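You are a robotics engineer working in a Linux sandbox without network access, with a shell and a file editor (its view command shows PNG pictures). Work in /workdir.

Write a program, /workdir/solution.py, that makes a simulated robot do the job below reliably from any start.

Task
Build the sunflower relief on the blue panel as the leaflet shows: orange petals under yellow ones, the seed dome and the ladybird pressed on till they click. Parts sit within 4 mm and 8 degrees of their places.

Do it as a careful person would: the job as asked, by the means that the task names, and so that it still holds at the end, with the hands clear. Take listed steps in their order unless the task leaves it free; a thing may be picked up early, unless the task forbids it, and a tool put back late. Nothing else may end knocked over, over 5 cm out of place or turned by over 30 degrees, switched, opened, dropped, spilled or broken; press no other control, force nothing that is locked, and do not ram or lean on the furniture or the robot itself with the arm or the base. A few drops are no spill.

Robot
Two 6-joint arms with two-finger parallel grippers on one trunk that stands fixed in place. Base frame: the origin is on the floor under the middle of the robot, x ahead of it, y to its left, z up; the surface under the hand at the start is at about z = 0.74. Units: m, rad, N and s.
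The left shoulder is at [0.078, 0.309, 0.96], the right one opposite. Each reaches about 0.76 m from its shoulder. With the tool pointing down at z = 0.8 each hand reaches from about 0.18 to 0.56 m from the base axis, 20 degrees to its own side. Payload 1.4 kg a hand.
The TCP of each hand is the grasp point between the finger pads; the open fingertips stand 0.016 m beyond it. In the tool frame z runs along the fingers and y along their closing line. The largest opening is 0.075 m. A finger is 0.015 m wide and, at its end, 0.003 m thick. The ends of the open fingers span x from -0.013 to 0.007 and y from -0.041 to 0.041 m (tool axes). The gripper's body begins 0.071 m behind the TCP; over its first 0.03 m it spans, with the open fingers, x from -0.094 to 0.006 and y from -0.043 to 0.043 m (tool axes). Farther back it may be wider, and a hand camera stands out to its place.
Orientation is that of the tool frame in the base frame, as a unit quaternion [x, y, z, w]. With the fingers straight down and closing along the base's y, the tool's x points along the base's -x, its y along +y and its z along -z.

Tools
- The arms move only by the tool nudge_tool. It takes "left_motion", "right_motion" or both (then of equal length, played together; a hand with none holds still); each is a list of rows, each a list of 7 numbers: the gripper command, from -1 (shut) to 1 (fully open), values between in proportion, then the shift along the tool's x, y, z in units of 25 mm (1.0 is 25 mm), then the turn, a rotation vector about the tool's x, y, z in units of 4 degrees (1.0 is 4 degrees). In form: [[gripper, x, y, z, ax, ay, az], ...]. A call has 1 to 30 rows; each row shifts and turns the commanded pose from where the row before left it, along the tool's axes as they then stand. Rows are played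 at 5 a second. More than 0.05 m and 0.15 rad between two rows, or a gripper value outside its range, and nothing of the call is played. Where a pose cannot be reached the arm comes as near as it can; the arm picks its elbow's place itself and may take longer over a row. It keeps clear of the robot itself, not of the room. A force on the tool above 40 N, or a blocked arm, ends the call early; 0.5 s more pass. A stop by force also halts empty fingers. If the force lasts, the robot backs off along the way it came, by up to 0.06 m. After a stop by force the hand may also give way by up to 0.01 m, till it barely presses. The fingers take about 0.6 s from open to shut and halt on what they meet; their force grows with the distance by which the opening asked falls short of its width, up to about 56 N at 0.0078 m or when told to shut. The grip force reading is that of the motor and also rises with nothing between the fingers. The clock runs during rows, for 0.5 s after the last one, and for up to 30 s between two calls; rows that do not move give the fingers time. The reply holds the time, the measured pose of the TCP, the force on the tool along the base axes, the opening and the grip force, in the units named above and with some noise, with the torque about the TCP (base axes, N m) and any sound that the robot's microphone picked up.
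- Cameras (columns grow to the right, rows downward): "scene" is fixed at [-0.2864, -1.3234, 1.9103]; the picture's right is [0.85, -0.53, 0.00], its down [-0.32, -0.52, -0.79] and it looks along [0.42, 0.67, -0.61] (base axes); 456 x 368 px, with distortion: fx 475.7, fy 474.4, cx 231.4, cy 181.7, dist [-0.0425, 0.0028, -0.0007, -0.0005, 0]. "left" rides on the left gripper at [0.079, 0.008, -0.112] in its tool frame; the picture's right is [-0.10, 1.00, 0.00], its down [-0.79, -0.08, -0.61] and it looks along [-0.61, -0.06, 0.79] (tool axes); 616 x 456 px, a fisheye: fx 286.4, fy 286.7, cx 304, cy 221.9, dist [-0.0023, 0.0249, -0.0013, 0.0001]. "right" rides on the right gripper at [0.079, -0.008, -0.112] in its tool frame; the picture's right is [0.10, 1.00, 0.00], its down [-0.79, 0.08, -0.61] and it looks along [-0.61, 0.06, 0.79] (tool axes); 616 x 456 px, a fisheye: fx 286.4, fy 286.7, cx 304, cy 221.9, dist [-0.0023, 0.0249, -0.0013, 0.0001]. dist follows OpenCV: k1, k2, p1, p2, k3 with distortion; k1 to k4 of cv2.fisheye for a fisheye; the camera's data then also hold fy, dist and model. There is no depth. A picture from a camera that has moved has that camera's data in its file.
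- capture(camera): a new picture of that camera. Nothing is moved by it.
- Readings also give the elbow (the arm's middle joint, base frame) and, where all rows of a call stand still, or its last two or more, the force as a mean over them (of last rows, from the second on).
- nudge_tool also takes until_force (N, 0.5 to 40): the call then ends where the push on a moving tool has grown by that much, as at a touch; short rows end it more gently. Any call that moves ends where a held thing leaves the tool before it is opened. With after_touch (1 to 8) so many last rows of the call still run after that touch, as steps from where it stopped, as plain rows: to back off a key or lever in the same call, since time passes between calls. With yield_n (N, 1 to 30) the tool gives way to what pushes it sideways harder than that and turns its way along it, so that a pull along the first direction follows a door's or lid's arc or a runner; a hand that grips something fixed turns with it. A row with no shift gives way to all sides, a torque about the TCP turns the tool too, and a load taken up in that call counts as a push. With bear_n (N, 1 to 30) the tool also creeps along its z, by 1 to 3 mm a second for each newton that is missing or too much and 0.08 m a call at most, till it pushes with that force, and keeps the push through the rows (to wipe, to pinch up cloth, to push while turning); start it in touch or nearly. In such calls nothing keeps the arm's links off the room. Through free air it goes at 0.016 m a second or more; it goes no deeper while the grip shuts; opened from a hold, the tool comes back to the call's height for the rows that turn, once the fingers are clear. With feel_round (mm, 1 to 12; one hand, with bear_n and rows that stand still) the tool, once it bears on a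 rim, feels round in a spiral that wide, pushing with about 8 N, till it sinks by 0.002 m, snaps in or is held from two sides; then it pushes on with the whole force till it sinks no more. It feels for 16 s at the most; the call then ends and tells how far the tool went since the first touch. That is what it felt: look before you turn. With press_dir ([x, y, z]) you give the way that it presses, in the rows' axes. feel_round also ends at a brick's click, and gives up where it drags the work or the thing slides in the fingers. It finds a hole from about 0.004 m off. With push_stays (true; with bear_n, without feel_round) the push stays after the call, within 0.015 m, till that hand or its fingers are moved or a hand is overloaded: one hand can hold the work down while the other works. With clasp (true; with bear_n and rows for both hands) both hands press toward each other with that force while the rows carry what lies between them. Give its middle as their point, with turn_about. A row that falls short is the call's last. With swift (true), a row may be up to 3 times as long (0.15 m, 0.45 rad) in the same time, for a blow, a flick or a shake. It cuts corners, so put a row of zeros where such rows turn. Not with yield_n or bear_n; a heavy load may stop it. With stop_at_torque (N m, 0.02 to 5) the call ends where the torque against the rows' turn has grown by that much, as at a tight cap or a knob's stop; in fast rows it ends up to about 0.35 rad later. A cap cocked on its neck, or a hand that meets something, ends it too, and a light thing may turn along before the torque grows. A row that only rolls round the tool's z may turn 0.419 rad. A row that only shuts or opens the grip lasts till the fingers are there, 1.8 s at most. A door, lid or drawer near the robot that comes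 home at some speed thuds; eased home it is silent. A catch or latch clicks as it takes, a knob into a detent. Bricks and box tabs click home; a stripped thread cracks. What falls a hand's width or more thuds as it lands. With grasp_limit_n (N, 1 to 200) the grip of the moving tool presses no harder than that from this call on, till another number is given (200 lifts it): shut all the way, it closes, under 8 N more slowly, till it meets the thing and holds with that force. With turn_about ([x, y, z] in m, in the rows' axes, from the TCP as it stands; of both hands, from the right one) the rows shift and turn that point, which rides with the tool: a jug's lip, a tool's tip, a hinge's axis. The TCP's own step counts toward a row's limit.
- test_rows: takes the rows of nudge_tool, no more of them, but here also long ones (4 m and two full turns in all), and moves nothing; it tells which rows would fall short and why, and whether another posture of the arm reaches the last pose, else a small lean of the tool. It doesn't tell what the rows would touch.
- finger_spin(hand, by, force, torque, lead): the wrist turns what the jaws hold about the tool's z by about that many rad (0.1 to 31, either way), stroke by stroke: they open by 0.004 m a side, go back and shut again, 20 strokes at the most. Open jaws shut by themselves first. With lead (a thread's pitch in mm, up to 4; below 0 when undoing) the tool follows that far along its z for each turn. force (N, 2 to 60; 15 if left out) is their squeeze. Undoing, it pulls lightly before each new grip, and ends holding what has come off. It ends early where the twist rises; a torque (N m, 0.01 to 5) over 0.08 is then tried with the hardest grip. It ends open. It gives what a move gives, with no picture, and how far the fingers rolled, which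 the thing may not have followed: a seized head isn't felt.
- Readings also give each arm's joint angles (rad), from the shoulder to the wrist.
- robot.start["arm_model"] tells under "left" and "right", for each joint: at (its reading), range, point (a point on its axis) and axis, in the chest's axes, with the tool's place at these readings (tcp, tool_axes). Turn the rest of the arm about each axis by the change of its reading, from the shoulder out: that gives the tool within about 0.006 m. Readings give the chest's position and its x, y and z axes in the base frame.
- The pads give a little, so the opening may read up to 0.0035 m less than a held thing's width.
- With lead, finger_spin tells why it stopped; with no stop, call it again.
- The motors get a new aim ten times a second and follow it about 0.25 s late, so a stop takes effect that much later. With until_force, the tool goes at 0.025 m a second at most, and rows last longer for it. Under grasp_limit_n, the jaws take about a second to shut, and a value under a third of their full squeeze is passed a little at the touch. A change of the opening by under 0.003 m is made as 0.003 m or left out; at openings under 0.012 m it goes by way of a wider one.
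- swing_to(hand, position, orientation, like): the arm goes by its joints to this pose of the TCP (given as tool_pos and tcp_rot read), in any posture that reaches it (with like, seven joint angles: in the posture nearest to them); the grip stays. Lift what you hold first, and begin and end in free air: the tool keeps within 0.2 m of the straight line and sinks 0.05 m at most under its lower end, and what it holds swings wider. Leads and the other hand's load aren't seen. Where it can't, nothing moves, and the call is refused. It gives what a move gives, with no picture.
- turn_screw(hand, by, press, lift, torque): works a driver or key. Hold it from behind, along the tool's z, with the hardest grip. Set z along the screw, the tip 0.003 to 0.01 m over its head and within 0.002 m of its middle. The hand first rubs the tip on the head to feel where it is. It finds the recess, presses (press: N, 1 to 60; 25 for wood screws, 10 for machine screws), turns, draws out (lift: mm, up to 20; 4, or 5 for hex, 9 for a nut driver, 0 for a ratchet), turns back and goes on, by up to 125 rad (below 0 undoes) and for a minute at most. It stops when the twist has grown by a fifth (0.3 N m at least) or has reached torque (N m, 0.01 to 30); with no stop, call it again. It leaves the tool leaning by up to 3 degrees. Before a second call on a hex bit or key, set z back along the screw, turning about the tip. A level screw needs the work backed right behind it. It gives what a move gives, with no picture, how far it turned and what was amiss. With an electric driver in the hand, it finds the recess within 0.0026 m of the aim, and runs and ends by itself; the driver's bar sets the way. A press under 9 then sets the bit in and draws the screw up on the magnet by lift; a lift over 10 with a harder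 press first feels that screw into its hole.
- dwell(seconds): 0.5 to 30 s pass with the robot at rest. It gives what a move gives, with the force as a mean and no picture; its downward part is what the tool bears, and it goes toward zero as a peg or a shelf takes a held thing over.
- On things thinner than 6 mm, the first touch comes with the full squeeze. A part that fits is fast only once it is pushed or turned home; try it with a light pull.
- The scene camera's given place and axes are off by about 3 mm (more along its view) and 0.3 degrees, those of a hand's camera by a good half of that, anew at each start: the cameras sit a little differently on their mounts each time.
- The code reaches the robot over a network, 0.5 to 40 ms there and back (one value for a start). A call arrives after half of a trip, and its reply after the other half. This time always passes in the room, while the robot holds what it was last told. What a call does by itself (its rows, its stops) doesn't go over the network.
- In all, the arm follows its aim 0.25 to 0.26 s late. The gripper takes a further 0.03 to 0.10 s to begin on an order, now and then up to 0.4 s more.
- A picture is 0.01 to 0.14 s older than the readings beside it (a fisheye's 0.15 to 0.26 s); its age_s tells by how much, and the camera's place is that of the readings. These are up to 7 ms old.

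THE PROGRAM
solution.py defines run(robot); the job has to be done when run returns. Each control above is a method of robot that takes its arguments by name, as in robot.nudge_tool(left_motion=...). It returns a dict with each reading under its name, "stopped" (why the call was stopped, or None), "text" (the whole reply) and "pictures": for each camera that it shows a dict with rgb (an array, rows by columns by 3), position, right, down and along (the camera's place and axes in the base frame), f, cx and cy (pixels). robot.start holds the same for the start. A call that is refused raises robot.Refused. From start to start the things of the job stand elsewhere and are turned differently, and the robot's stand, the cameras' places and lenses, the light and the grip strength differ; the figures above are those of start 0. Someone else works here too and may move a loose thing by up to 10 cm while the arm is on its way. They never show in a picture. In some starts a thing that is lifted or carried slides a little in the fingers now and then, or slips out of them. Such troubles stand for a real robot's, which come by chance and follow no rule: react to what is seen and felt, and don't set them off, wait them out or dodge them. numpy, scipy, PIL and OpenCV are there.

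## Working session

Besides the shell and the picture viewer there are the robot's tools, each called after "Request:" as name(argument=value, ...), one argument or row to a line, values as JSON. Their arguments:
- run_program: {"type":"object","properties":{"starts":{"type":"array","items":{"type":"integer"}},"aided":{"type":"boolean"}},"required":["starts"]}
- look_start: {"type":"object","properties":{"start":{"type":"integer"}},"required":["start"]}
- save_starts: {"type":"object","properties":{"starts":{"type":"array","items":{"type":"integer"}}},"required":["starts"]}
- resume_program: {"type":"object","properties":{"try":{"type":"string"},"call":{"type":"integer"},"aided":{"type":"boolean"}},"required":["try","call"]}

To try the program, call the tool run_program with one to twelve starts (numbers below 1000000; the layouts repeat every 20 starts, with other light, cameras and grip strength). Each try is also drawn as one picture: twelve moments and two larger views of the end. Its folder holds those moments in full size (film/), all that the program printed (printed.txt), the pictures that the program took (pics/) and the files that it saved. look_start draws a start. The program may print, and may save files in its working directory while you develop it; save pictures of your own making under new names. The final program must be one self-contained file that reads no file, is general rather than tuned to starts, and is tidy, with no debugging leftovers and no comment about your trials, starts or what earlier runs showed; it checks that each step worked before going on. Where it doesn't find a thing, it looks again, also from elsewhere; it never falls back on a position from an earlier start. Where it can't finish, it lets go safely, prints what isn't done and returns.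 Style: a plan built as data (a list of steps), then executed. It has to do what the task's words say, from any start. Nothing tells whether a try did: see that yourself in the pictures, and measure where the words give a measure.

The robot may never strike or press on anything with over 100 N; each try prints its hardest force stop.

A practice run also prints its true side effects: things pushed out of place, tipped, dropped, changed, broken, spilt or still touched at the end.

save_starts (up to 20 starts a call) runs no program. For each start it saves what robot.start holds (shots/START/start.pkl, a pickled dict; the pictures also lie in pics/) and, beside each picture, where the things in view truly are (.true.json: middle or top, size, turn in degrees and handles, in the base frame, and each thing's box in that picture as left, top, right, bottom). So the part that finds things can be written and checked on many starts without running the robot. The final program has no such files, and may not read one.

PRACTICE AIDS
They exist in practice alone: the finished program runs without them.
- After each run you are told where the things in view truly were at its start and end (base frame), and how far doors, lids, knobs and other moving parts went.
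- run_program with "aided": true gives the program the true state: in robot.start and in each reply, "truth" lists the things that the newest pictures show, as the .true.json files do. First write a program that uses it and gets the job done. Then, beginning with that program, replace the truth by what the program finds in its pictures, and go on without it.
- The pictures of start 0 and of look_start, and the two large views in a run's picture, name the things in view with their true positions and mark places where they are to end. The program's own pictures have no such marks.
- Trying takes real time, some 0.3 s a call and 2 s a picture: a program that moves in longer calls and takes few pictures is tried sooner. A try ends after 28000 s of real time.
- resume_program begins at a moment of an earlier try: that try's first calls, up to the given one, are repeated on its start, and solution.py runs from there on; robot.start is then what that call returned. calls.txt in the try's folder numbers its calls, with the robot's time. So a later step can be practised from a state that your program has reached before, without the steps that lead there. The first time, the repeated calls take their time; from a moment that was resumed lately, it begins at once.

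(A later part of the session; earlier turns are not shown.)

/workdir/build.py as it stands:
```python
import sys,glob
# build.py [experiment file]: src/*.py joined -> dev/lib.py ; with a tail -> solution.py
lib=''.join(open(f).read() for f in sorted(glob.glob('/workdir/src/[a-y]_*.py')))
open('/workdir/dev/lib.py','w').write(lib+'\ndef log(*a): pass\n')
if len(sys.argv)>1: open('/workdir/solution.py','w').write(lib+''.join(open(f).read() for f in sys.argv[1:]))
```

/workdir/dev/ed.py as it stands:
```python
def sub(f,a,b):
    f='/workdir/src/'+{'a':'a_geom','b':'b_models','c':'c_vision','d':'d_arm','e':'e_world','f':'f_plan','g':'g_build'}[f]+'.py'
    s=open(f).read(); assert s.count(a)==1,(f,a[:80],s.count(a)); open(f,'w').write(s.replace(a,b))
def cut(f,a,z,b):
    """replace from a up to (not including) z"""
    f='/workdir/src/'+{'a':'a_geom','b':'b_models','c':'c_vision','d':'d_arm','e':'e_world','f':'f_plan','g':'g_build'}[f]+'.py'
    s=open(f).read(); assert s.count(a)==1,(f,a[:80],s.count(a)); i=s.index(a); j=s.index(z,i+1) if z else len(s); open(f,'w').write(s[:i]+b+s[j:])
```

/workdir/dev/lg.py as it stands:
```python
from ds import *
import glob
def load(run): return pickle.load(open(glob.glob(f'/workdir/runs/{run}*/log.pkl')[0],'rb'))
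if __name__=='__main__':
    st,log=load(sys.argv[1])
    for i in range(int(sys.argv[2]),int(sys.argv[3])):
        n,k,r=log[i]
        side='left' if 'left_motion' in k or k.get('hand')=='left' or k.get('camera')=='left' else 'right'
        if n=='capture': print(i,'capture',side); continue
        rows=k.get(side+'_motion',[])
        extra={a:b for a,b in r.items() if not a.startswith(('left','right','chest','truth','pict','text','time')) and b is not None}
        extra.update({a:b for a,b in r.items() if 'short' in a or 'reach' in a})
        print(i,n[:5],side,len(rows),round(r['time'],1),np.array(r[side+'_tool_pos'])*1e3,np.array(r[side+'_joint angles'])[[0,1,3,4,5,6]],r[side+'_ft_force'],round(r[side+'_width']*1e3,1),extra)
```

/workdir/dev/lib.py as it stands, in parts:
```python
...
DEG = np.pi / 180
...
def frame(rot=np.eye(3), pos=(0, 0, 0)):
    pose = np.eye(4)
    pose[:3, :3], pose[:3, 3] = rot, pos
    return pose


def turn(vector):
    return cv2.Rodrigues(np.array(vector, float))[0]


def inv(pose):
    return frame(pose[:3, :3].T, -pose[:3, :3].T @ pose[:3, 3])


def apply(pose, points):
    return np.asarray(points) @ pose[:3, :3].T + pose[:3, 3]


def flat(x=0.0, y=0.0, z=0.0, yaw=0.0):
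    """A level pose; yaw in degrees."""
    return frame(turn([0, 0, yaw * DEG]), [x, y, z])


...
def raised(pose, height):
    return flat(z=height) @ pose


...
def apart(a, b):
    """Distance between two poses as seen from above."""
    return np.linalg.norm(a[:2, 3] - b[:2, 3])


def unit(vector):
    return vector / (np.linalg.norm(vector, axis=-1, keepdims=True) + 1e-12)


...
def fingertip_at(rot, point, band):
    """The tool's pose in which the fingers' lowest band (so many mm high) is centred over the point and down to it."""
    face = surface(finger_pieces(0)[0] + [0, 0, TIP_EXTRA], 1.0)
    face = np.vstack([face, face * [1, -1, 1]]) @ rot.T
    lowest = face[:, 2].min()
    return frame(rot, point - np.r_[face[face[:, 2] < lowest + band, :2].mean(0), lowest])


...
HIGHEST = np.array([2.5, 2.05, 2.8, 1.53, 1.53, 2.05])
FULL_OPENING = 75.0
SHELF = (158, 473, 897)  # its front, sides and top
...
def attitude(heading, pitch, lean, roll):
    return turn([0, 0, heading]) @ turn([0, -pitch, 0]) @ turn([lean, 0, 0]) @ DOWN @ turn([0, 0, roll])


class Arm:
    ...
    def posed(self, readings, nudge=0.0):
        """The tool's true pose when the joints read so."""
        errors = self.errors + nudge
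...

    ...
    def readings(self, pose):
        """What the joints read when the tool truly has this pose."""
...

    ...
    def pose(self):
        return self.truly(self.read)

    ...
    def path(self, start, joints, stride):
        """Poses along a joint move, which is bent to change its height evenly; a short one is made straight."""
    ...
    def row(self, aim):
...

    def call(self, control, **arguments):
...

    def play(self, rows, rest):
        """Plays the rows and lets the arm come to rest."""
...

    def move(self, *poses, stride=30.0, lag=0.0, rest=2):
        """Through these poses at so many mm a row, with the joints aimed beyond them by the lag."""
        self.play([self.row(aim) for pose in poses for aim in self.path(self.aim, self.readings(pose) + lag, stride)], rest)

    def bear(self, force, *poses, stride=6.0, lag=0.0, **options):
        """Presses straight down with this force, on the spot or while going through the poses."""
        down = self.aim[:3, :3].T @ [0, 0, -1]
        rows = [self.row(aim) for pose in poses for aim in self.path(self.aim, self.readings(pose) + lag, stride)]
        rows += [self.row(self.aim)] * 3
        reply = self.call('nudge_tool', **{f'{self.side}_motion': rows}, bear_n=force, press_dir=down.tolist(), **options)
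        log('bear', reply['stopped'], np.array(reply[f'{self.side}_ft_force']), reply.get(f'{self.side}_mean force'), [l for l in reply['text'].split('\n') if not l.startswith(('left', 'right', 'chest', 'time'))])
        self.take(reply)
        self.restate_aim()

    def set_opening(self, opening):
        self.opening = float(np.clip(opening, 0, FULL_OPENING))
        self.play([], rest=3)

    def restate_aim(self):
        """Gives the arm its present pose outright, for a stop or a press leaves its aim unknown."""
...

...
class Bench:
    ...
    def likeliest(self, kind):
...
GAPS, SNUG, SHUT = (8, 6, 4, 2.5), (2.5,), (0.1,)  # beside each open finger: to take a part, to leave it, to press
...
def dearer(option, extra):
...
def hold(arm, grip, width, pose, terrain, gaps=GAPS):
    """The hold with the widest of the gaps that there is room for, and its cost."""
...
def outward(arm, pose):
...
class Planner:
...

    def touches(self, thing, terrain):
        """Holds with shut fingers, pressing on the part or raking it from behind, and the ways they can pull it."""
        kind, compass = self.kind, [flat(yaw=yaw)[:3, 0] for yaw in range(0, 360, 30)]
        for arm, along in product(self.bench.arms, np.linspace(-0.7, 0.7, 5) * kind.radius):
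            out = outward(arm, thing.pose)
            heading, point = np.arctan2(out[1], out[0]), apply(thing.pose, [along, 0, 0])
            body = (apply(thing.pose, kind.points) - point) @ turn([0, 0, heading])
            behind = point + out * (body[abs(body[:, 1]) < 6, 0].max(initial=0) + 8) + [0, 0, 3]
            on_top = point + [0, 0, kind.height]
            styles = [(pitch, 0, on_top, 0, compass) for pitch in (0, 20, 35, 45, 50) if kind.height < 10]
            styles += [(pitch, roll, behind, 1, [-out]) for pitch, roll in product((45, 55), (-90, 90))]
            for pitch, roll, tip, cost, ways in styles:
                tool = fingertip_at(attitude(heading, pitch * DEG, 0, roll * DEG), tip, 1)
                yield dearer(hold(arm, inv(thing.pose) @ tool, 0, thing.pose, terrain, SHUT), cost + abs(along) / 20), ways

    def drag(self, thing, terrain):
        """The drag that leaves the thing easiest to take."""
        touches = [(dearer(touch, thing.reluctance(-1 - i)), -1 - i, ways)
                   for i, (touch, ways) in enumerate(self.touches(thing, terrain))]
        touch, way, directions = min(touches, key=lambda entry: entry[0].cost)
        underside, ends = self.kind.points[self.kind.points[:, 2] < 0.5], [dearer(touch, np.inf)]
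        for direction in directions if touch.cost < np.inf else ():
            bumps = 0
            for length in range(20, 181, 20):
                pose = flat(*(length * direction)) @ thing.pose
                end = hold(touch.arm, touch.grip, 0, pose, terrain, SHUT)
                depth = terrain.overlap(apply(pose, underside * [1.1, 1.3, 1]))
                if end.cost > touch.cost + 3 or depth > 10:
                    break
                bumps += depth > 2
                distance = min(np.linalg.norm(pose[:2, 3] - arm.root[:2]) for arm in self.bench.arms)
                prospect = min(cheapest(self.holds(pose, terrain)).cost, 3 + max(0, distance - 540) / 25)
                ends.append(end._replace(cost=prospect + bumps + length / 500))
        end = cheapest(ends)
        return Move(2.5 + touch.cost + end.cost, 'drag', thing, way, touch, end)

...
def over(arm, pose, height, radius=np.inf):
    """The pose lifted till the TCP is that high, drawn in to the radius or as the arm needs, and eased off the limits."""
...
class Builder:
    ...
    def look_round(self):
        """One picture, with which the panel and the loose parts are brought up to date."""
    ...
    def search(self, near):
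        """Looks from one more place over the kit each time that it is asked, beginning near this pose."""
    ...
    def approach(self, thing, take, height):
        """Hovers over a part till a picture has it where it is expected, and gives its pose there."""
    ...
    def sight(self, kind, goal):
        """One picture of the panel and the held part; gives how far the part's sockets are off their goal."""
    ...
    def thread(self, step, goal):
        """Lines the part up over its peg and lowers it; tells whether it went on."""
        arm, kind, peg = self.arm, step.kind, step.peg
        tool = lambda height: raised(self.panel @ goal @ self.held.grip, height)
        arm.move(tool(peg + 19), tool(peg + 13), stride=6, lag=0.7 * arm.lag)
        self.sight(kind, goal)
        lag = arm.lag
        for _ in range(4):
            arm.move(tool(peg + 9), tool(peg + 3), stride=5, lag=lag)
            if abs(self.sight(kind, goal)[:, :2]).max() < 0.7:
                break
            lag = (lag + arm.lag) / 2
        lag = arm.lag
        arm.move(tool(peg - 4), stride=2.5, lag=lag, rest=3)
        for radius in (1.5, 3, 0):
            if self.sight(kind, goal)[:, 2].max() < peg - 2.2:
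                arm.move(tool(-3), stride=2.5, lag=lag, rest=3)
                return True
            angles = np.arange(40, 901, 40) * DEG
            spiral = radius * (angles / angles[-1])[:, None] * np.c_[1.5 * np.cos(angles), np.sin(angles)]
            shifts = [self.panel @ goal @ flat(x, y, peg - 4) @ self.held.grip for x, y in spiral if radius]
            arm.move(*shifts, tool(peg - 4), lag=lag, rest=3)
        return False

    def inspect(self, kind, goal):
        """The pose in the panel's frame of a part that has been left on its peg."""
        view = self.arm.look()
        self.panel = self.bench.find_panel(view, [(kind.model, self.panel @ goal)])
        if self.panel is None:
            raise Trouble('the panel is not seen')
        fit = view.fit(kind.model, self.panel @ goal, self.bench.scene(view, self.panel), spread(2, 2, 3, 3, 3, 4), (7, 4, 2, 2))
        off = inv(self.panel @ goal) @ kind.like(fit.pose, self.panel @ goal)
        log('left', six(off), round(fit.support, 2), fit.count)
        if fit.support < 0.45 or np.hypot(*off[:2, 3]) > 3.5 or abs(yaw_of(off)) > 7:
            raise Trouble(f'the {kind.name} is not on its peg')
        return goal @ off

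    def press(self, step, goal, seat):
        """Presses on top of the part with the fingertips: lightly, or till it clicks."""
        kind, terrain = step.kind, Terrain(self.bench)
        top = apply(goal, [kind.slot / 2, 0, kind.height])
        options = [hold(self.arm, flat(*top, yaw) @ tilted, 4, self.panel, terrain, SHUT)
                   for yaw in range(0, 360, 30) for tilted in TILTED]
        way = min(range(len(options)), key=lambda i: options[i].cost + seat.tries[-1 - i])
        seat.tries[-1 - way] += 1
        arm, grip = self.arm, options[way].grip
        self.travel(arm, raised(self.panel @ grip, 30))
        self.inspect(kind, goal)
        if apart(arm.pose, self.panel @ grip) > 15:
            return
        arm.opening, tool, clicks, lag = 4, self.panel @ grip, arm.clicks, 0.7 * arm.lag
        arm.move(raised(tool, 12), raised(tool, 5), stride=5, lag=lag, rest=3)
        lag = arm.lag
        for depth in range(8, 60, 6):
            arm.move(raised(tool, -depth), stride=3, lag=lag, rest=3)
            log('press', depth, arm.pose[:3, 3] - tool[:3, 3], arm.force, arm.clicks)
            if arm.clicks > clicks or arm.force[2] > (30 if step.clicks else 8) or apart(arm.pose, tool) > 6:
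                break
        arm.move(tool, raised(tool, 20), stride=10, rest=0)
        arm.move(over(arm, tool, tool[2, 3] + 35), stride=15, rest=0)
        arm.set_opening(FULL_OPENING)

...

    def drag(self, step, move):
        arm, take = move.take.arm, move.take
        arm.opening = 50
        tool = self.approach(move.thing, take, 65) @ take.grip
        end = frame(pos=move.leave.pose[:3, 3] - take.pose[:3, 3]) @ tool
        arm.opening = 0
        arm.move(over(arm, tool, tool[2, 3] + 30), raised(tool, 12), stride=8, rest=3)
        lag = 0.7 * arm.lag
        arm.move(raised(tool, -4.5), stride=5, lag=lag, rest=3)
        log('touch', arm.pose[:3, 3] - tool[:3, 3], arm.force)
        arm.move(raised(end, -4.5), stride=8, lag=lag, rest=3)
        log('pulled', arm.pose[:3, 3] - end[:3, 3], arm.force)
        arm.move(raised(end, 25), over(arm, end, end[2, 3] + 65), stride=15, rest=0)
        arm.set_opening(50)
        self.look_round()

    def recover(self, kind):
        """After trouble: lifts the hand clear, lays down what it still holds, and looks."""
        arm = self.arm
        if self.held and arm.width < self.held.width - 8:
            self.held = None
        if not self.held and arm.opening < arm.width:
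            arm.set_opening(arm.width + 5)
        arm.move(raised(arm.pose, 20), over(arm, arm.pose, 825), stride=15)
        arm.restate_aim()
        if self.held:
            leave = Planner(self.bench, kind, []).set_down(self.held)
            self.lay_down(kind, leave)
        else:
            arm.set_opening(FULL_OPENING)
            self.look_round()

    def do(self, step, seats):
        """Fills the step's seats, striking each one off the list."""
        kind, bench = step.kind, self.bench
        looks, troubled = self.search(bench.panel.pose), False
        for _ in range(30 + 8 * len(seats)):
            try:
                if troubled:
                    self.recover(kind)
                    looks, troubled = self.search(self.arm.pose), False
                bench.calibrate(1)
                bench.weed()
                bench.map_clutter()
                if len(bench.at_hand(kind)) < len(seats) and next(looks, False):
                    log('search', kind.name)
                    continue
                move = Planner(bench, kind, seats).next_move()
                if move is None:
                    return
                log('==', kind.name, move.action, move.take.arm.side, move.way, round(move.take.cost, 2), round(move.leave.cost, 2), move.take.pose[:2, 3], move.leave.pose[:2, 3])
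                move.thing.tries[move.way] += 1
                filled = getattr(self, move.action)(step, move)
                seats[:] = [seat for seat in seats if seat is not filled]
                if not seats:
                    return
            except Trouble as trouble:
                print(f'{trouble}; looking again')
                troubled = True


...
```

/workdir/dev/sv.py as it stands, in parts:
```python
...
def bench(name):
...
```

```bash
cd /workdir && grep -v '^[0-9]* panel' runs/018_start2/log.txt | cut -c1-200; cd dev; python k1.py 018_start2; python lg.py 018_start2 34 177 | grep -i stop | cut -c1-300
```

```text
34 at right 0 0 330 -22 0.017772200708932713
37 P (0, 0, -8) [1.4 0.  0.8] [-0.9 -0.1  1.9] [ -0.9   5.2   8.3 -11.8   2.9  -4.1]
38 P (-8, 0, -16) [ 1.4 -0.1  0.7] [-0.7 -0.1  3.6] [ -0.7  11.2  10.2 -19.7   2.9  -3.8]
39 P (-16, 0, -25) [ 1.5 -0.2  0.6] [ 0.1 -0.   5.1] [ -0.5  18.2  12.1 -28.6   2.9  -3.6]
40 P (-25, 0, -32) [ 1.5 -0.2  0.4] [-0.2  0.2  6.5] [ -0.5  23.4  13.3 -35.1   2.9  -3.6]
41 P (-35, 0, -32) [ 1.5 -0.2  0.4] [0.1 0.1 5.9] [ -0.5  23.4  13.3 -35.1   2.9  -3.6]
42 P (-25, 6, -32) [1.5 0.7 0.4] [-0.2 -0.8  6.2] [  2.4  23.5  13.1 -35.    2.9   1.2]
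43 P (-25, -6, -32) [ 1.7 -1.2  0.3] [-0.2  0.6  6.1] [ -3.8  22.9  13.8 -34.7   4.9  -8.9]
44 P (-15, 0, -32) [ 1.5 -0.2  0.6] [ 0.6 -0.   5. ] [ -1.1  24.1  13.1 -35.1   4.9  -4.2]
45 P (-15, 0, -20) [ 1.6 -0.3  0.7] [ 0.6 -0.1  3.4] [ -0.8  14.5  11.1 -23.5   4.9  -4. ]
46 P (-8, 0, -10) [ 1.5 -0.2  0.9] [1.5 0.1 1.9] [ -1.1   7.    8.9 -13.8   4.9  -4.2]
47 P (0, 0, 0) [ 1.4 -0.3  1.1] [1.1 0.1 0.3] [-0.2 -0.5  6.7 -4.6  2.9 -3.3]
48 at right 25 0 480 -7 1.515899977712936
51 P (0, 0, -8) [ 1.2 -0.6  0.4] [-0.3 -0.3  3.7] [ 1.9 15.2  0.2 -7.9 -1.6 -0.9]
52 P (-8, 0, -16) [ 1.  -0.6  0. ] [0.2 0.1 7.5] [  2.1  20.8  16.7 -26.2  -1.9  -0.8]
53 P (-16, 0, -25) [ 0.9 -0.7 -0.3] [-0.7  0.1 10.6] [  2.6  31.   27.2 -38.8  -2.7  -0.7]
54 P (-25, 0, -32) [ 0.4 -1.1 -0.7] [-2.5  0.  11. ] [  3.3  45.1  18.9 -24.   -2.6  -0.3]
55 P (-35, 0, -32) [ 0.  -1.  -0.8] [-1.1 -0.3  9.1] [ 2.7 42.7 18.  -4.1 -1.6 -1. ]
56 P (-25, 6, -32) [ 0.4  0.4 -0.7] [-5.6 -1.2  9.3] [  7.5  49.3   8.6 -11.    3.2   5.2]
57 P (-25, -6, -32) [ 0.4 -2.7 -1.2] [-3.9  1.   8.7] [ -3.4  47.8   9.3 -10.9  -0.4  -6.7]
58 P (-15, 0, -32) [ 0.8 -1.1 -0.7] [-6.6 -0.1  9.8] [  3.6  51.8   8.  -28.2  -4.6   1.8]
59 P (-15, 0, -20) [ 0.7 -0.9 -0.4] [-3.1 -0.1  5. ] [ 3.2 30.8  4.3 -3.6 -4.4  1.4]
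60 P (-8, 0, -10) [ 0.4 -0.6  1.7] [-3.  -0.1  0.8] [ 2.4 23.  -5.8  6.2 -3.4  1. ]
61 P (0, 0, 0) [ 2.3 -0.3  3.6] [-2.2  0.   0.3] [ 1.4  7.5 -0.4  4.3 -2.1  0.5]
62 at right 45 0 600 56 2.7136397391152816
65 P (0, 0, -8) [ 2.7 -0.5  5.7] [-4.1  0.1  4.5] [  1.   27.4  -0.4 -13.1  -0.3  -0.9]
66 P (-8, 0, -16) [ 3.2 -0.4  5.2] [-0.5  0.   4.8] [ 1.4 28.4 10.1 10.3 -2.2 -1.1]
67 P (-16, 0, -25) [2.8 0.  4.2] [-2.4  0.1  8.2] [ 0.1 33.3 17.6 29.5 -0.4 -1.3]
68 P (-25, 0, -32) [ 2.  -0.4  3.4] [0.8 0.  4.7] [ 1.  33.  20.5 66.2 -0.6 -1.2]
69 P (-35, 0, -32) [-4.5  0.1  3.1] [4.  0.2 3.2] [ 0.2 24.8 26.7 81.8 -0.4 -2.7]
70 P (-25, 6, -32) [-3.8  2.2  3.4] [-6.6 -0.6  7.5] [ 6.4 47.8  3.4 50.9  0.6  6.1]
71 P (-25, -6, -32) [-3.7 -2.1  3.2] [-3.3  1.1  7.2] [-5.3 46.3  8.1 44.4 -5.  -5.3]
72 P (-15, 0, -32) [-0.8 -0.2  3.7] [-9.  -0.1  9.9] [  3.3  62.   -2.1   9.7 -11.1   1.8]
73 P (-15, 0, -20) [-0.9  0.3  4.6] [-2.5 -0.5  4.2] [  2.4  33.9   1.3  34.4 -10.4   1.2]
74 P (-8, 0, -10) [-1.3 -0.   5.1] [-3.9 -0.2  2.7] [ 2.7 25.4 -4.7 16.4 -9.8  1.7]
75 P (0, 0, 0) [1.1 0.1 7. ] [-2.9 -0.3  0.9] [  2.6  16.6  -9.2   5.3 -10.4   3.2]
76 at right 50 90 640 41 3.66898019768792
79 P (0, 0, -8) [ 1.7 -0.2  2.5] [-3.   0.4  2.9] [ 0.7 23.8 -4.9 -7.4 -2.7  6.7]
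80 P (-8, 0, -16) [ 0.5 -0.3  1.5] [1.6 0.1 1.6] [ 0.8 22.   4.5 18.2 -6.2  4.1]
81 P (-16, 0, -25) [-0.6 -0.7  0.6] [1.2 0.1 2.9] [ 0.8 23.8 16.1 34.8 -7.9  2.2]
82 P (-25, 0, -32) [-4.5 -0.8 -0.4] [2.1 0.4 2.5] [-0.5 24.5 19.1 59.9 -5.6 -3.9]
83 P (-35, 0, -32) [-13.   -0.4  -0.8] [3.4 0.1 1.1] [ -2.2  17.1  19.   80.2  -3.2 -11. ]
84 P (-25, 6, -32) [-9.9  2.6 -0.7] [-6.3 -0.4  6.5] [  7.8  35.9  -5.3  65.5 -15.1  -7.8]
85 P (-25, -6, -32) [-8.7 -2.  -0.6] [-3.9  1.3  5.1] [ -4.8  33.5   2.7  58.4 -18.4 -11. ]
86 P (-15, 0, -32) [-2.  -0.6 -0.1] [-7.9  0.   7.3] [  6.7  44.3  -2.9  36.  -28.4  -1.4]
87 P (-15, 0, -20) [-2.  -0.9  0.7] [ 2.  -0.4  0.3] [  6.7  10.8   9.9  54.8 -26.7  -2.4]
88 P (-8, 0, -10) [-1.4 -0.5  1.6] [-1.2 -0.2  0.7] [  5.3   6.6   0.8  36.9 -19.8  -3.1]
89 P (0, 0, 0) [ 0.3 -0.9  2.6] [-1.1 -0.1  0.2] [  6.1   2.2  -6.9  16.9 -17.2  -1.7]
90 at right 20 60 450 -7 1.6202132761261567
93 P (0, 0, -8) [1.6 0.1 0.5] [-1.4  0.3  2.3] [  1.1   8.8  10.4 -16.9  -4.8   1.9]
94 P (-8, 0, -16) [1.6 0.3 0.1] [-0.3 -0.8  5.8] [ -0.1  14.1  24.5 -34.5  -3.7   0.9]
95 P (-16, 0, -25) [ 1.8  0.3 -0.9] [-0.9 -1.1  9.7] [  5.3  19.2  36.3 -47.6 -20.8   2. ]
96 P (-25, 0, -32) [ 1.4  0.2 -1.1] [-1.7 -0.7  9.3] [  6.3  31.   31.4 -40.2 -25.    4. ]
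97 P (-35, 0, -32) [ 0.8  0.1 -1.1] [-0.8 -0.8  7.7] [  5.1  31.2  28.4 -25.2 -22.2   1.8]
98 P (-25, 6, -32) [ 1.1  0.9 -1.2] [-5.1 -1.3  7.8] [ 13.6  37.   16.6 -21.3 -25.7   9.8]
99 P (-25, -6, -32) [ 1.1 -1.7 -1.1] [-3.8  0.5  6.5] [  0.6  38.9  13.4 -19.7 -21.4  -2.5]
100 P (-15, 0, -32) [ 1.3  0.5 -1.2] [-5.9 -0.4  8.7] [  5.9  38.6  16.8 -35.8 -24.1   6.6]
101 P (-15, 0, -20) [ 1.3  0.7 -0.7] [-2.2 -0.6  4.3] [  5.4  20.1  14.6 -15.2 -23.9   6.2]
102 P (-8, 0, -10) [ 1.1  0.8 -0.1] [-2.7 -0.3  1.8] [  2.8  12.4   1.2   3.2 -15.3   3.6]
103 P (0, 0, 0) [0.8 1.4 2.5] [-1.7 -0.1 -0.1] [  1.2   4.8  -0.6   1.1 -12.8   3.9]
104 at left 0 0 330 -16 0.018042734802773734
109 P (0, 0, -8) [ 1.3  0.6 -0.2] [-0.5  0.   1.1] [-1.2  7.3  0.4 -1.4  0.1 -4.3]
110 P (-8, 0, -16) [ 1.3  0.6 -1.5] [-0.6  0.2  3.4] [-1.2 10.7  1.4 -5.7  0.1 -4.3]
111 P (-16, 0, -25) [ 1.3  0.6 -1.7] [-1.   0.3  4.5] [ -1.2  17.5   3.  -14.1   0.1  -4.3]
112 P (-25, 0, -32) [ 1.3  0.6 -1.9] [-1.   0.3  5.5] [ -1.2  22.8   4.1 -20.5   0.1  -4.3]
113 P (-35, 0, -32) [ 1.3  0.6 -1.9] [-0.9  0.4  4.7] [ -1.2  22.8   4.1 -20.5   0.1  -4.3]
114 P (-25, 6, -32) [ 1.3  1.5 -2. ] [-1.6 -0.2  4.5] [  1.3  22.4   4.3 -20.3   0.1   2.1]
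115 P (-25, -6, -32) [ 1.6  0.4 -1.9] [-1.4  0.9  4.7] [ -5.9  20.4   8.4 -24.4   0.3  -9. ]
116 P (-15, 0, -32) [ 1.6  0.7 -1.9] [-1.5  0.3  4.6] [ -1.5  20.3   8.5 -24.4   0.4  -4.6]
117 P (-15, 0, -20) [ 1.6  0.8 -1.5] [0.8 0.2 1.9] [ -1.7  11.5   6.3 -13.5   0.4  -4.9]
118 P (-8, 0, -10) [ 1.2  0.8 -1.3] [-0.8  0.3  0.6] [-1.8  4.9  2.6 -3.1  0.4 -4.9]
119 P (0, 0, 0) [ 1.   1.1 -1. ] [ 0.5  0.2 -0.6] [-2.1 -3.5  2.4  3.3 -1.4 -3.3]
120 at left 25 0 480 -25 1.5158852720674276
123 P (0, 0, -8) [ 1.4  0.4 -1.1] [-0.8  0.1  2.4] [  0.1   6.9  11.2 -17.8  -3.5   1.7]
124 P (-8, 0, -16) [ 1.3  0.5 -1.6] [0.5 0.  6.2] [  0.1  16.1  17.6 -22.6  -3.8   2.7]
125 P (-16, 0, -25) [ 1.5  0.7 -2.1] [-0.1  0.1 10. ] [ -0.9  23.2  34.9 -42.8  -2.2   2.1]
126 P (-25, 0, -32) [ 1.   0.5 -2.7] [-1.5  0.2  9.7] [  0.6  38.1  23.3 -23.2  -5.6   3.4]
127 P (-35, 0, -32) [ 0.7  0.2 -2.7] [-0.4  0.2  8. ] [  0.7  33.4  28.4 -11.   -4.2   3.5]
128 P (-25, 6, -32) [ 0.9  2.1 -2.8] [-4.9 -0.6  8.3] [  6.8  39.3  19.4 -18.2  -6.5   9.6]
129 P (-25, -6, -32) [ 1.  -0.9 -2.5] [-4.8  1.2  9.2] [ -4.8  40.2  18.9 -17.6  -7.2  -7.1]
130 P (-15, 0, -32) [ 1.2  0.4 -2.8] [-5.5  0.1  9.1] [  3.2  44.3  13.2 -29.1 -12.5   2.7]
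131 P (-15, 0, -20) [ 1.1  0.5 -2. ] [-3.3  0.1  3.5] [  3.   24.   10.3  -5.9 -12.4   2.5]
132 P (-8, 0, -10) [ 0.2  0.7 -0.9] [-3.   0.1  1.1] [ 1.7 13.7  1.9  0.5 -9.6  2.9]
133 P (0, 0, 0) [2.2 0.4 4.2] [-1.9 -0.1  0.5] [ 1.6  7.1  4.4 -3.6 -7.6  1.8]
134 at left 45 0 600 -10 2.712615180899662
137 P (0, 0, -8) [ 2.3 -1.4 -0.3] [-1.7 -0.3  2. ] [ 3.8 13.9  1.4 -5.  -4.4 -3.2]
138 P (-8, 0, -16) [ 2.1 -1.5 -1.1] [ 0.1 -0.2  3.2] [ 4.  13.8 18.9  3.7 -4.8 -2.1]
139 P (-16, 0, -25) [ 1.8 -1.6 -2.1] [-0.4 -0.3  5.5] [ 4.5 19.2 22.5 29.7 -5.8 -1.4]
140 P (-25, 0, -32) [ 1.  -1.9 -2.8] [ 3.  -0.4  2.5] [ 4.5 19.2 24.1 68.5 -3.9 -2.5]
141 P (-35, 0, -32) [-5.5 -1.8 -3.1] [ 4.2 -0.2  1.1] [ 4.1 11.1 30.  84.2 -3.3 -1. ]
142 P (-25, 6, -32) [-5.5 -0.2 -2.9] [-4.9 -1.1  6.1] [10.  34.6 10.  43.6  1.8  5.4]
143 P (-25, -6, -32) [-5.3 -4.5 -3. ] [-3.1  0.7  6. ] [-3.2 33.4 14.7 36.9  3.1 -8.3]
144 P (-15, 0, -32) [-0.9 -1.5 -2.8] [-7.3 -0.3  8.4] [ 3.9 43.5 14.5 -1.7 -4.6 -0.8]
145 P (-15, 0, -20) [-1.1 -1.7 -1.8] [-0.2  0.1  3.4] [ 4.4 16.1 16.8 23.3 -5.  -0.5]
146 P (-8, 0, -10) [-2.2 -1.6 -1. ] [-2.8 -0.2  1.6] [ 4.1 12.  -1.6 19.9 -5.4  0.2]
147 P (0, 0, 0) [ 1.4 -1.3  3.3] [-2.5  0.2  0.6] [ 3.2  7.  -7.1 12.4 -3.  -1. ]
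148 at left 50 90 640 -25 3.69169110152392
151 P (0, 0, -8) [ 1.8 -0.  -2.6] [-3.1  0.1  2.6] [-0.7 10.2 -0.3 -0.6  1.6  5.5]
152 P (-8, 0, -16) [ 0.2 -0.5 -3.2] [ 1.1 -0.   1.9] [-0.3 11.5 10.6 14.7 -0.4  2.1]
153 P (-16, 0, -25) [-1.5 -0.2 -4.3] [ 1.6 -0.1  2.1] [-1.8 14.4 18.6 33.7 -0.4 -1.4]
154 P (-25, 0, -32) [-5.8 -0.2 -5.1] [2.6 0.  1.8] [-3.9 16.5 17.8 62.7  3.7 -6.2]
155 P (-35, 0, -32) [-14.4  -0.5  -5.6] [3.2 0.1 0.7] [-3.2 10.5 22.4 70.3  1.9 -7.6]
156 P (-25, 6, -32) [-11.3   2.8  -5.4] [-6.8 -0.5  6.3] [ 5.8 30.  -2.  54.1 -8.2 -4.4]
157 P (-25, -6, -32) [-10.4  -1.7  -5.1] [-3.1  0.9  4.7] [ -6.6  29.    4.6  45.9 -12.6  -9.2]
159 T the left arm stopped: stopped in row 4 (left hand): the force on the tool passed its limit at 40 N (the readings are from after the stop); the commanded pose is now the measured one
163 at left 20 60 450 -25 1.643026377200147
166 P (0, 0, -8) [ 1.5 -0.2 -1.4] [-0.8 -0.2  1.1] [ 1.2  7.   4.3 -6.7 -3.2 -1.4]
167 P (-8, 0, -16) [ 1.4 -0.1 -1.9] [-0.  -0.9  4.5] [  0.2  15.1  11.6 -16.   -1.2  -3.5]
168 P (-16, 0, -25) [ 1.4 -0.  -2.3] [ 0.6 -1.   8.2] [  1.7  21.4  26.3 -35.7  -7.6  -3.3]
169 P (-25, 0, -32) [ 1.2 -0.3 -2.8] [ 0.2 -1.8  9.4] [  6.4  29.8  25.6 -32.1 -20.5  -4.2]
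170 P (-35, 0, -32) [ 0.9 -0.4 -3. ] [ 0.1 -1.1  6.3] [  6.3  30.6  18.3  -8.8 -21.2  -3.4]
171 P (-25, 6, -32) [ 1.1  0.3 -3.1] [-4.6 -1.9  7.7] [ 11.   36.6   9.1 -10.  -13.6   4.6]
172 P (-25, -6, -32) [ 1.1 -2.  -2.9] [-4.3  0.3  7.3] [ -1.5  37.2   8.8 -11.6 -12.7  -5. ]
173 P (-15, 0, -32) [ 1.2 -0.1 -2.9] [-5.4 -0.8  8.3] [  4.3  37.5  11.6 -27.3 -15.7   3.4]
174 P (-15, 0, -20) [ 1.4 -0.1 -2.1] [-1.6 -0.6  4.3] [  4.2  20.4   7.6  -4.6 -14.9   1.9]
175 P (-8, 0, -10) [ 0.4 -0.  -1.5] [-1.9 -0.4  0.7] [ 2.9 12.  -3.8  8.2 -9.9  1.7]
176 P (0, 0, 0) [1.  0.2 2. ] [-1.6 -0.3  0.2] [  2.9   3.7  -1.1   3.5 -10.4   3.2]
018_start2 155
   0 0 k [54.51 -0.03] res 0.245 tau sd 0.297 lag pct mrad [-4.9 -1.1  1.4  5.9  9. ]
   0 1 k [69.92  0.07] res 0.749 tau sd 1.41 lag pct mrad [-9.2 -5.4 16.9 42.9 53.9]
   0 2 k [62.1   0.09] res 0.446 tau sd 0.782 lag pct mrad [-10.4  -5.5   6.8  19.   32.4]
   0 3 k [6.94 0.05] res 0.312 tau sd 0.37 lag pct mrad [-41.8 -34.7  -3.3  45.   80.5]
   0 4 k [ 5.91 -0.  ] res 0.108 tau sd 0.12 lag pct mrad [-27.1 -20.9  -2.7   3.3   5.4]
   0 5 k [ 6.33 -0.  ] res 0.046 tau sd 0.053 lag pct mrad [-11.   -4.2  -0.8   5.8   8.4]
   1 0 k [55.83 -0.06] res 0.286 tau sd 0.343 lag pct mrad [-6.1 -2.8  1.1  5.5 10.3]
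   1 1 k [78.6   0.13] res 0.684 tau sd 1.316 lag pct mrad [-12.6  -4.4  12.   35.8  43.7]
   1 2 k [69.89 -0.11] res 0.469 tau sd 0.813 lag pct mrad [-7.9 -2.   6.4 22.4 31.3]
   1 3 k [8.66 0.03] res 0.398 tau sd 0.451 lag pct mrad [-37.5 -22.9  -4.2  35.6  73.9]
   1 4 k [ 6.75 -0.02] res 0.108 tau sd 0.114 lag pct mrad [-20.7 -12.4  -3.2   1.5   5.2]
   1 5 k [ 5.55 -0.  ] res 0.047 tau sd 0.052 lag pct mrad [-9.1 -5.7 -1.4  4.1  6.9]
157 nudge left 8 342.8 [596.8  46.2 766.2] [ 0.54  1.02  1.74 -0.62  1.66 -1.54] [-0.4, -0.5, 0.5] 0.0 {'stopped': 'stopped in row 4 (left hand): the force on the tool passed its limit at 40 N (the readings are from after the stop); the commanded pose is now the measured one', 'stops so far': '1, th
158 dwell right 0 344.3 [ 283.5 -457.8  897.8] [-0.62  0.22  1.91  1.01  1.55 -0.03] [0.3, 0.0, 0.8] 0.0 {'stops so far': '1, the hardest at 40 N'}
159 nudge left 8 346.5 [596.   47.1 823.8] [ 0.54  0.84  1.76 -0.44  1.66 -1.54] [0.5, -0.1, -1.3] 0.0 {'stops so far': '1, the hardest at 40 N'}
160 swing left 0 347.2 [595.   44.9 823.4] [ 0.55  0.84  1.76 -0.44  1.66 -1.54] [-1.3, 0.6, 1.9] 0.0 {'stops so far': '1, the hardest at 40 N'}
161 nudge left 3 348.8 [595.7  46.7 823.9] [ 0.54  0.84  1.76 -0.44  1.66 -1.54] [0.9, 0.2, 0.5] 74.6 {'stops so far': '1, the hardest at 40 N'}
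163 nudge left 16 353.7 [494.6  88.6 789.5] [ 0.54  0.74  1.62  0.38  1.59 -0.99] [0.5, -0.5, 0.5] 0.0 {'stops so far': '1, the hardest at 40 N'}
164 nudge left 9 356.1 [493.6  89.6 764.9] [ 0.54  0.8   1.65  0.31  1.59 -0.99] [0.1, -0.6, 0.5] 0.0 {'stops so far': '1, the hardest at 40 N'}
165 nudge left 7 358.0 [494.1  89.5 759.9] [ 0.54  0.81  1.65  0.29  1.59 -0.99] [-0.2, -0.8, 0.7] 0.0 {'stops so far': '1, the hardest at 40 N'}
166 nudge left 7 360.0 [494.   89.6 759.5] [ 0.54  0.81  1.66  0.28  1.59 -0.99] [-0.2, -0.4, 5.1] 0.0 {'stops so far': '1, the hardest at 40 N'}
167 nudge left 7 361.9 [494.   89.7 759.1] [ 0.54  0.81  1.66  0.28  1.6  -0.99] [0.4, -1.4, 8.0] 0.0 {'stops so far': '1, the hardest at 40 N'}
168 nudge left 7 363.9 [493.5  89.6 758.7] [ 0.54  0.8   1.68  0.25  1.61 -0.99] [0.1, -1.9, 8.0] 0.0 {'stops so far': '1, the hardest at 40 N'}
169 nudge left 6 365.6 [493.1  89.7 758.8] [ 0.54  0.79  1.7   0.22  1.61 -0.99] [-0.6, -0.9, 6.8] 0.0 {'stops so far': '1, the hardest at 40 N'}
170 nudge left 7 367.6 [493.6  90.3 758.6] [ 0.54  0.79  1.7   0.23  1.6  -0.99] [-4.7, 0.7, 7.6] 0.0 {'stops so far': '1, the hardest at 40 N'}
171 nudge left 7 369.5 [492.6  88.2 758.8] [ 0.54  0.8   1.69  0.24  1.61 -0.98] [-3.6, 2.0, 7.6] 0.0 {'stops so far': '1, the hardest at 40 N'}
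172 nudge left 7 371.4 [493.7  89.8 758.6] [ 0.54  0.8   1.68  0.26  1.61 -0.98] [-4.9, 2.0, 8.1] 0.0 {'stops so far': '1, the hardest at 40 N'}
173 nudge left 7 373.4 [493.8  89.7 759.4] [ 0.54  0.8   1.68  0.26  1.61 -0.98] [-1.2, -0.3, 5.2] 0.0 {'stops so far': '1, the hardest at 40 N'}
174 nudge left 7 375.4 [493.   90.2 759.9] [ 0.54  0.8   1.67  0.27  1.6  -0.98] [-1.5, 0.6, 1.6] 0.0 {'stops so far': '1, the hardest at 40 N'}
175 nudge left 7 377.3 [493.8  90.  763.2] [ 0.54  0.8   1.66  0.3   1.6  -0.98] [-0.6, 1.0, 0.6] 0.0 {'stops so far': '1, the hardest at 40 N'}
176 nudge left 7 379.2 [492.7  91.4 795.5] [ 0.54  0.73  1.61  0.42  1.6  -0.98] [-0.4, 0.1, -0.6] 0.0 {'stops so far': '1, the hardest at 40 N'}
```

```bash
cd /workdir && grep -n -A60 '== seed ring' runs/013_start1/log.txt | grep -v ' panel \| hand ' | head -70 | cut -c1-170; grep -v '^[0-9]* panel' runs/017_start4/log.txt | head -3; cd dev; python lg.py 017_start4 34 47 | cut -c1-200
```

```text
276:571 == seed ring seat right 0 0.01 0.01 [ 438.3 -446.4] [ 458.2 -193.9]
277-574 down [-0.8 -0.5  0.8 -0.2  0.2 -0.1] [-1.3  0.5  2.4]
281-582 miss [-0.1 -1.2 31.6] 0.72 578 [-0.1 -0.3  0.7]
283-584 miss [ 1.7 -0.6 19.8] 0.72 598 [-0.1  0.1  1.1]
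285-586 miss [-0.2  0.5 17.6] 0.71 584 [1.1 0.5 0.1]
287-588 miss [ 0.6  0.3 10.1] 0.7 600 [ 2.5  0.7 -1. ]
288-595 left [-0.1 -0.1  1.6  0.   0.7 -0. ] 0.72 74
289-595 == seed dome seat right 3 0.27 0.25 [ 244.4 -516.5] [ 458.1 -194. ]
290-599 down [-1.8  2.2  0.8  0.4  0.5 -0. ] [-0.7  1.4  5.7]
294-607 miss [ 0.6 -0.5 24.3] 0.82 819 [0.8 0.2 0.7]
296-609 miss [0.  1.8 8.9] 0.82 843 [-1.5 -1.1  0.5]
298-611 !! the seed dome is not seen in the fingers; looking again
300-622 == seed dome seat right 0 0.06 0.31 [382.6  50.5] [ 458.2 -193.9]
301-625 down [ 1.5 -0.9  0.5  0.1 -0.1  0.1] [-1.  -0.4  3.2]
305-633 miss [ 0.4 -0.6 22.4] 0.71 622 [0.8 0.2 0.3]
307-635 miss [ 5.2 -1.5 16.1] 0.71 629 [-0.2  0.3  1. ]
309-637 miss [-0.3 -0.6 12.7] 0.72 648 [-1.1 -0.4  1. ]
311-639 miss [-1.4 -1.3  5.9] 0.71 657 [-2.  -0.9  0.7]
312-646 left [-0.3 -0.6  0.5 -1.7  1.5  0. ] 0.49 29
313-646 !! the seed dome is not on its peg; looking again
314-650 search seed dome
315-652 search seed dome
316-654 == seed dome relay left 11 0.21 1.99 [267.6 314.4] [304.   0.]
317-656 !! the left arm fell short; looking again
318-661 == seed dome relay left 11 0.21 1.99 [267.6 314.4] [288.   0.]
319-662 !! the left arm fell short; looking again
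320-667 == seed dome relay left 11 0.21 1.99 [267.7 314.3] [288.   0.]
321-668 !! the left arm fell short; looking again
322-673 == seed dome relay left 11 0.21 1.99 [267.8 314.3] [288.   0.]
323-674 !! the left arm fell short; looking again
324-679 == seed dome relay left 11 0.21 1.99 [267.8 314.3] [288.   0.]
325-680 !! the left arm fell short; looking again
326-685 == seed dome relay left 11 0.21 1.99 [267.9 314.3] [288.   0.]
327-686 !! the left arm fell short; looking again
328-691 == seed dome relay left 11 0.21 1.99 [268.  314.3] [288.   0.]
329-692 !! the left arm fell short; looking again
330-697 == seed dome relay left 11 0.21 1.99 [268.  314.2] [288.   0.]
331-698 !! the left arm fell short; looking again
332-703 == seed dome relay left 11 0.21 1.99 [268.1 314.2] [288.   0.]
333-704 !! the left arm fell short; looking again
334-709 == seed dome relay left 11 0.21 1.99 [268.2 314.2] [288.   0.]
335-710 !! the left arm fell short; looking again
336-715 == seed dome relay left 11 0.21 1.99 [268.2 314.2] [288.   0.]
37 TROUBLE ('top', 55, 0, 90, 4, 15, 0) the orange petal is hard to get at
43 TROUBLE ('top', 55, 0, 90, 8, 15, 0) the orange petal is not where it was seen
47 SKIP ('rake', 55, 0, 90, 2, 25, 0) inf
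34 nudge right 30 66.0 [ 503.2 -138.4  813.1] [ 0.21  0.57  2.29 -0.61  1.44  1.42] [-2.0, -1.3, 1.6] 49.9 {}
35 nudge right 23 71.1 [725.5 -53.4 811.9] [0.27 1.36 0.67 0.2  1.49 1.45] [4.3, 0.6, 0.4] 49.9 {}
36 capture right
37 nudge right 7 73.3 [728.5 -53.8 819.4] [0.27 1.36 0.65 0.21 1.49 1.45] [0.3, 0.6, -0.1] 49.9 {}
38 swing right 0 74.0 [728. -54. 818.] [0.27 1.36 0.66 0.21 1.49 1.45] [1.8, 0.7, -0.5] 49.9 {}
39 nudge right 3 75.4 [727.9 -54.1 818.1] [0.27 1.36 0.65 0.21 1.49 1.45] [0.6, -0.9, -0.6] 75.0 {}
40 capture right
41 nudge right 3 76.9 [722.8 -53.7 808.5] [0.28 1.35 0.7  0.18 1.49 1.45] [0.3, -0.1, 0.2] 49.9 {}
42 capture right
43 nudge right 6 78.9 [724.  -53.7 815.3] [0.27 1.33 0.7  0.19 1.49 1.45] [-1.4, -0.8, 1.7] 49.9 {}
44 swing right 0 79.6 [724.1 -53.9 815.7] [0.27 1.33 0.71 0.19 1.49 1.45] [-0.5, -1.0, 0.1] 49.9 {}
45 nudge right 3 81.3 [724.1 -54.1 815.5] [0.27 1.33 0.71 0.19 1.49 1.45] [-1.0, 0.3, 0.4] 75.0 {}
46 capture right
```

```bash
cd /workdir && python - <<'E'
import pickle,cv2,numpy as np
st,log=pickle.load(open('runs/017_start4/log.pkl','rb'))
ims=[r['pictures'][k['camera']]['rgb'][::-1,::-1,::-1] for n,k,r in log[34:] if n=='capture']
ims=ims[:4]
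cv2.imwrite('v/a.png',np.vstack([np.hstack(ims[:2]),np.hstack(ims[2:4])]))
E
```

```text
(no output)
```

View /workdir/v/a.png

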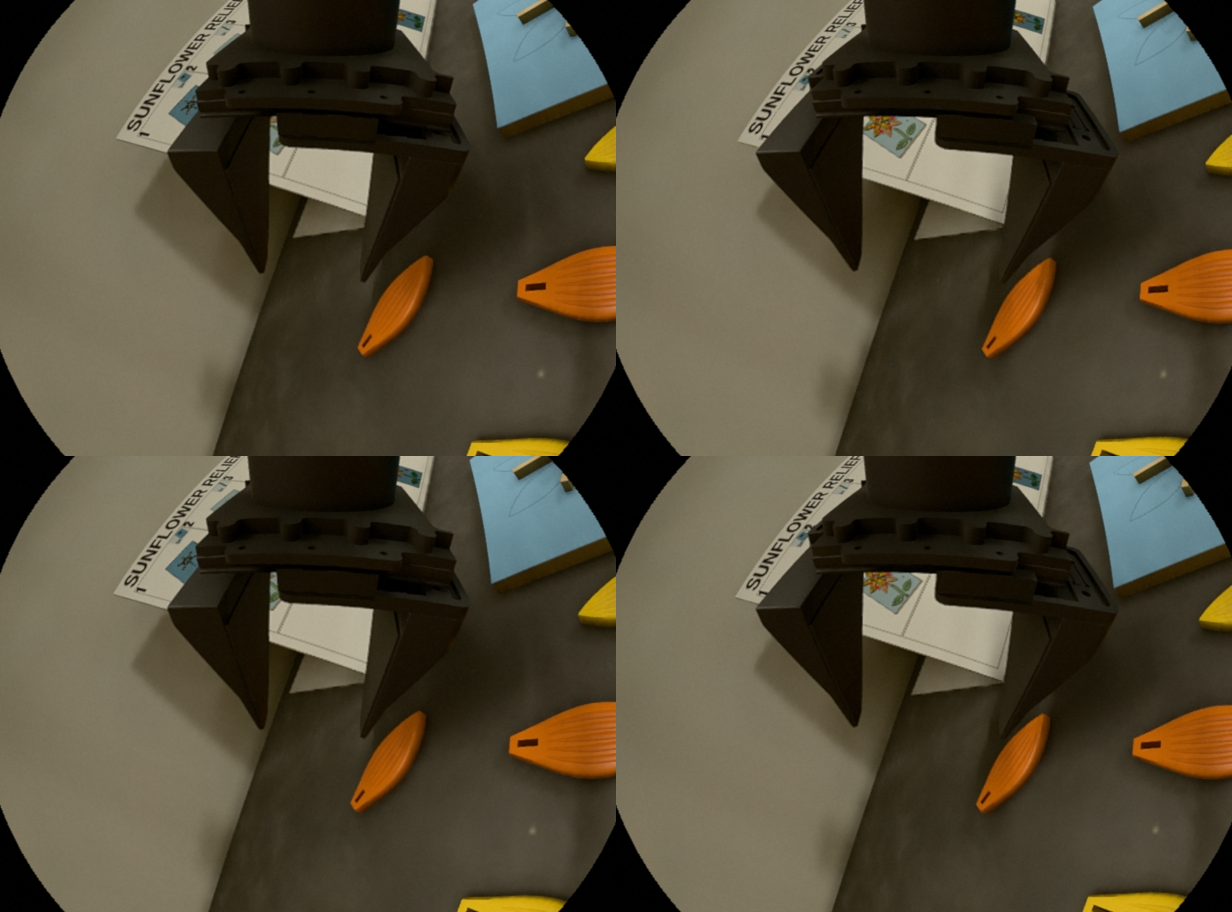

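```bash
cd /workdir/dev && python - <<'E'
from ed import *
cut('d','    def bear(self','    def set_opening','''    def feel_round(self):
        """Bears down lightly and feels round till the part in the hand sinks."""
        down = (self.aim[:3, :3].T @ [0, 0, -1]).tolist()
        rows = {f'{self.side}_motion': [self.row(self.aim)] * 3}
        reply = self.call('nudge_tool', **rows, bear_n=5, feel_round=4, press_dir=down)
        log('feel', str(reply['stopped'])[30:90], [v for k, v in reply.items() if 'first touch' in k])
        self.take(reply)
        self.restate_aim()

''')
cut('d','    def move(self','    def feel_round','''    def give(self, pose, force):
        """How far the soft joints have to be aimed beyond this pose for the fingertips to exert this force (N)."""
        joints = self.readings(pose)
        tips = np.array([apply(self.posed(joints, nudge), [0, 0, 17]) for nudge in np.eye(7) * 1e-4])
        return (tips[:6] - apply(self.posed(joints), [0, 0, 17])) @ force / 1e-4 / STIFFNESS

    def move(self, *poses, stride=30.0, lag=0.0, force=(0, 0, 0), rest=2):
        """Through these poses at so many mm a row, with the joints aimed beyond them by the lag and for the force."""
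        aims = (self.readings(pose) + lag + self.give(pose, force) for pose in poses)
        self.play([self.row(aim) for joints in aims for aim in self.path(self.aim, joints, stride)], rest)

''')
sub('d','''FULL_OPENING = 75.0''','''STIFFNESS = np.array([80e3, 80e3, 80e3, 10e3, 10e3, 10e3])  # N mm per rad
FULL_OPENING = 75.0''')
cut('g','''        lag = arm.lag
        arm.move(tool(peg - 4), stride=2.5''','    def inspect','''        lag = arm.lag
        arm.move(tool(peg - 6), stride=2.5, lag=lag, rest=3)
        if self.is_on(step, goal):
            arm.move(tool(max(0, peg - 12)), tool(0), stride=3, lag=lag, force=(0, 0, -3), rest=3)
            return True
        arm.feel_round()
        return self.is_on(step, goal)

    def is_on(self, step, goal):
        miss = self.sight(step.kind, goal)
        return miss[:, 2].max() < step.peg - 3.2 and abs(miss[:, :2]).max() < 4

''')
cut('g','''        for depth in range(8, 60, 6):''','''        arm.move(tool, raised(tool, 20)''','''        arm.move(raised(tool, -2), stride=3, lag=lag, rest=0)
        for force in (4, 10, 16, 22, 28, 34) if step.clicks else (4, 8):
            arm.move(tool, stride=4, lag=lag, force=(0, 0, -force), rest=3)
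            log('press', force, arm.pose[:3, 3] - tool[:3, 3], arm.force, arm.clicks)
            if arm.clicks > clicks or apart(arm.pose, tool) > 6:
                break
''')
cut('g','    def drag(self','    def recover','''    def drag(self, step, move):
        arm, take, thing = move.take.arm, move.take, move.thing
        arm.opening = 50
        tool = self.approach(thing, take, 65) @ take.grip
        shift = move.leave.pose[:3, 3] - take.pose[:3, 3]
        way = [frame(pos=share * shift) @ tool for share in np.linspace(0, 1, 5)]
        arm.opening = 0
        arm.move(over(arm, tool, tool[2, 3] + 30), raised(tool, 12), stride=8, rest=3)
        lag = 0.7 * arm.lag
        arm.move(raised(tool, -2), stride=5, lag=lag)
        self.bench.loose.remove(thing)
        arm.move(tool, stride=5, lag=lag, force=(0, 0, -4.5))
        log('touch', arm.pose[:3, 3] - tool[:3, 3], arm.force)
        arm.move(*way, stride=8, force=2.5 * unit(shift) - [0, 0, 5], rest=3)
        log('pulled', shift, arm.pose[:3, 3] - way[-1][:3, 3], arm.force)
        end = arm.pose
        arm.move(end, raised(end, 25), over(arm, end, end[2, 3] + 65), stride=15, rest=0)
        arm.set_opening(50)
        self.look_round()
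        for other in self.bench.likeliest(step.kind):
            if apart(other.pose, take.pose) < 20:
                other.tries += thing.tries

''')
cut('f','    def touches(self','    def drag(self','''    def touches(self, thing, terrain):
        """Holds with shut fingers, their pads on the part or their tips behind it, and the ways they can pull it."""
        kind, compass = self.kind, [flat(yaw=yaw)[:3, 0] for yaw in range(0, 360, 30)]
        for arm, along in product(self.bench.arms, np.linspace(-0.7, 0.7, 5) * kind.radius):
            out = outward(arm, thing.pose)
            heading, point = np.arctan2(out[1], out[0]), apply(thing.pose, [along, 0, 0])
            body = (apply(thing.pose, kind.points) - point) @ turn([0, 0, heading])
            behind = point + out * (body[abs(body[:, 1]) < 6, 0].max(initial=0) + 8) + [0, 0, 1]
            styles = [(attitude(heading, pitch * DEG, 0, roll * DEG), behind, 0.5, [-out])
                      for pitch, roll in product((35, 45, 55), (-90, -60, 0, 60, 90))]
            styles += [(attitude(heading + yaw * DEG, pitch * DEG, 0, 0), point + [0, 0, kind.height], 0, compass)
                       for yaw, pitch in product(range(-120, 121, 30), (-20, 0, 20, 35, 45)) if kind.height < 10]
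            for rot, tip, cost, ways in styles:
                touch = hold(arm, inv(thing.pose) @ fingertip_at(rot, tip, 1), 0, thing.pose, terrain, SHUT)
                yield dearer(touch, cost + abs(along) / 20), ways

''')
sub('g','''                filled = getattr(self, move.action)(step, move)
''','''                filled = getattr(self, move.action)(step, move)
                if move.action != 'seat':
                    looks = self.search(move.leave.pose)
''')
E
cd /workdir && python build.py exp/dbg.py && cd dev && python p1.py 4 2 | cut -c1-900
```

```text
4 48s | stem: | leaf: | orange: rL-10[0.1+1.8] rR40[0.3+2.3] dL35[0.3+0.3] [588. 129.]>[502.  79.] NONE(1) | yellow: rL40[0.4+1.5] dL0[1.6+8.7] [746. 151.]>[727. 156.] NONE(1) | seed r: | seed d: | ladybi:
2 36s | stem: | leaf: | orange: rL0[0.1+1.5] rL-10[0.2+1.7] rL30[0.2+2.5] dL45[0.7+0.4] [713. 158.]>[613. 158.] dL35[0.2+0.2] [613. 158.]>[573. 158.] rL20[0.2+3.2] sR40[0.3+1.7] | yellow: rL0[0.0+1.1] dL45[0.4+0.1] [530. 283.]>[510. 249.] rL0[0.0+1.6] | seed r: | seed d: | ladybi:
```

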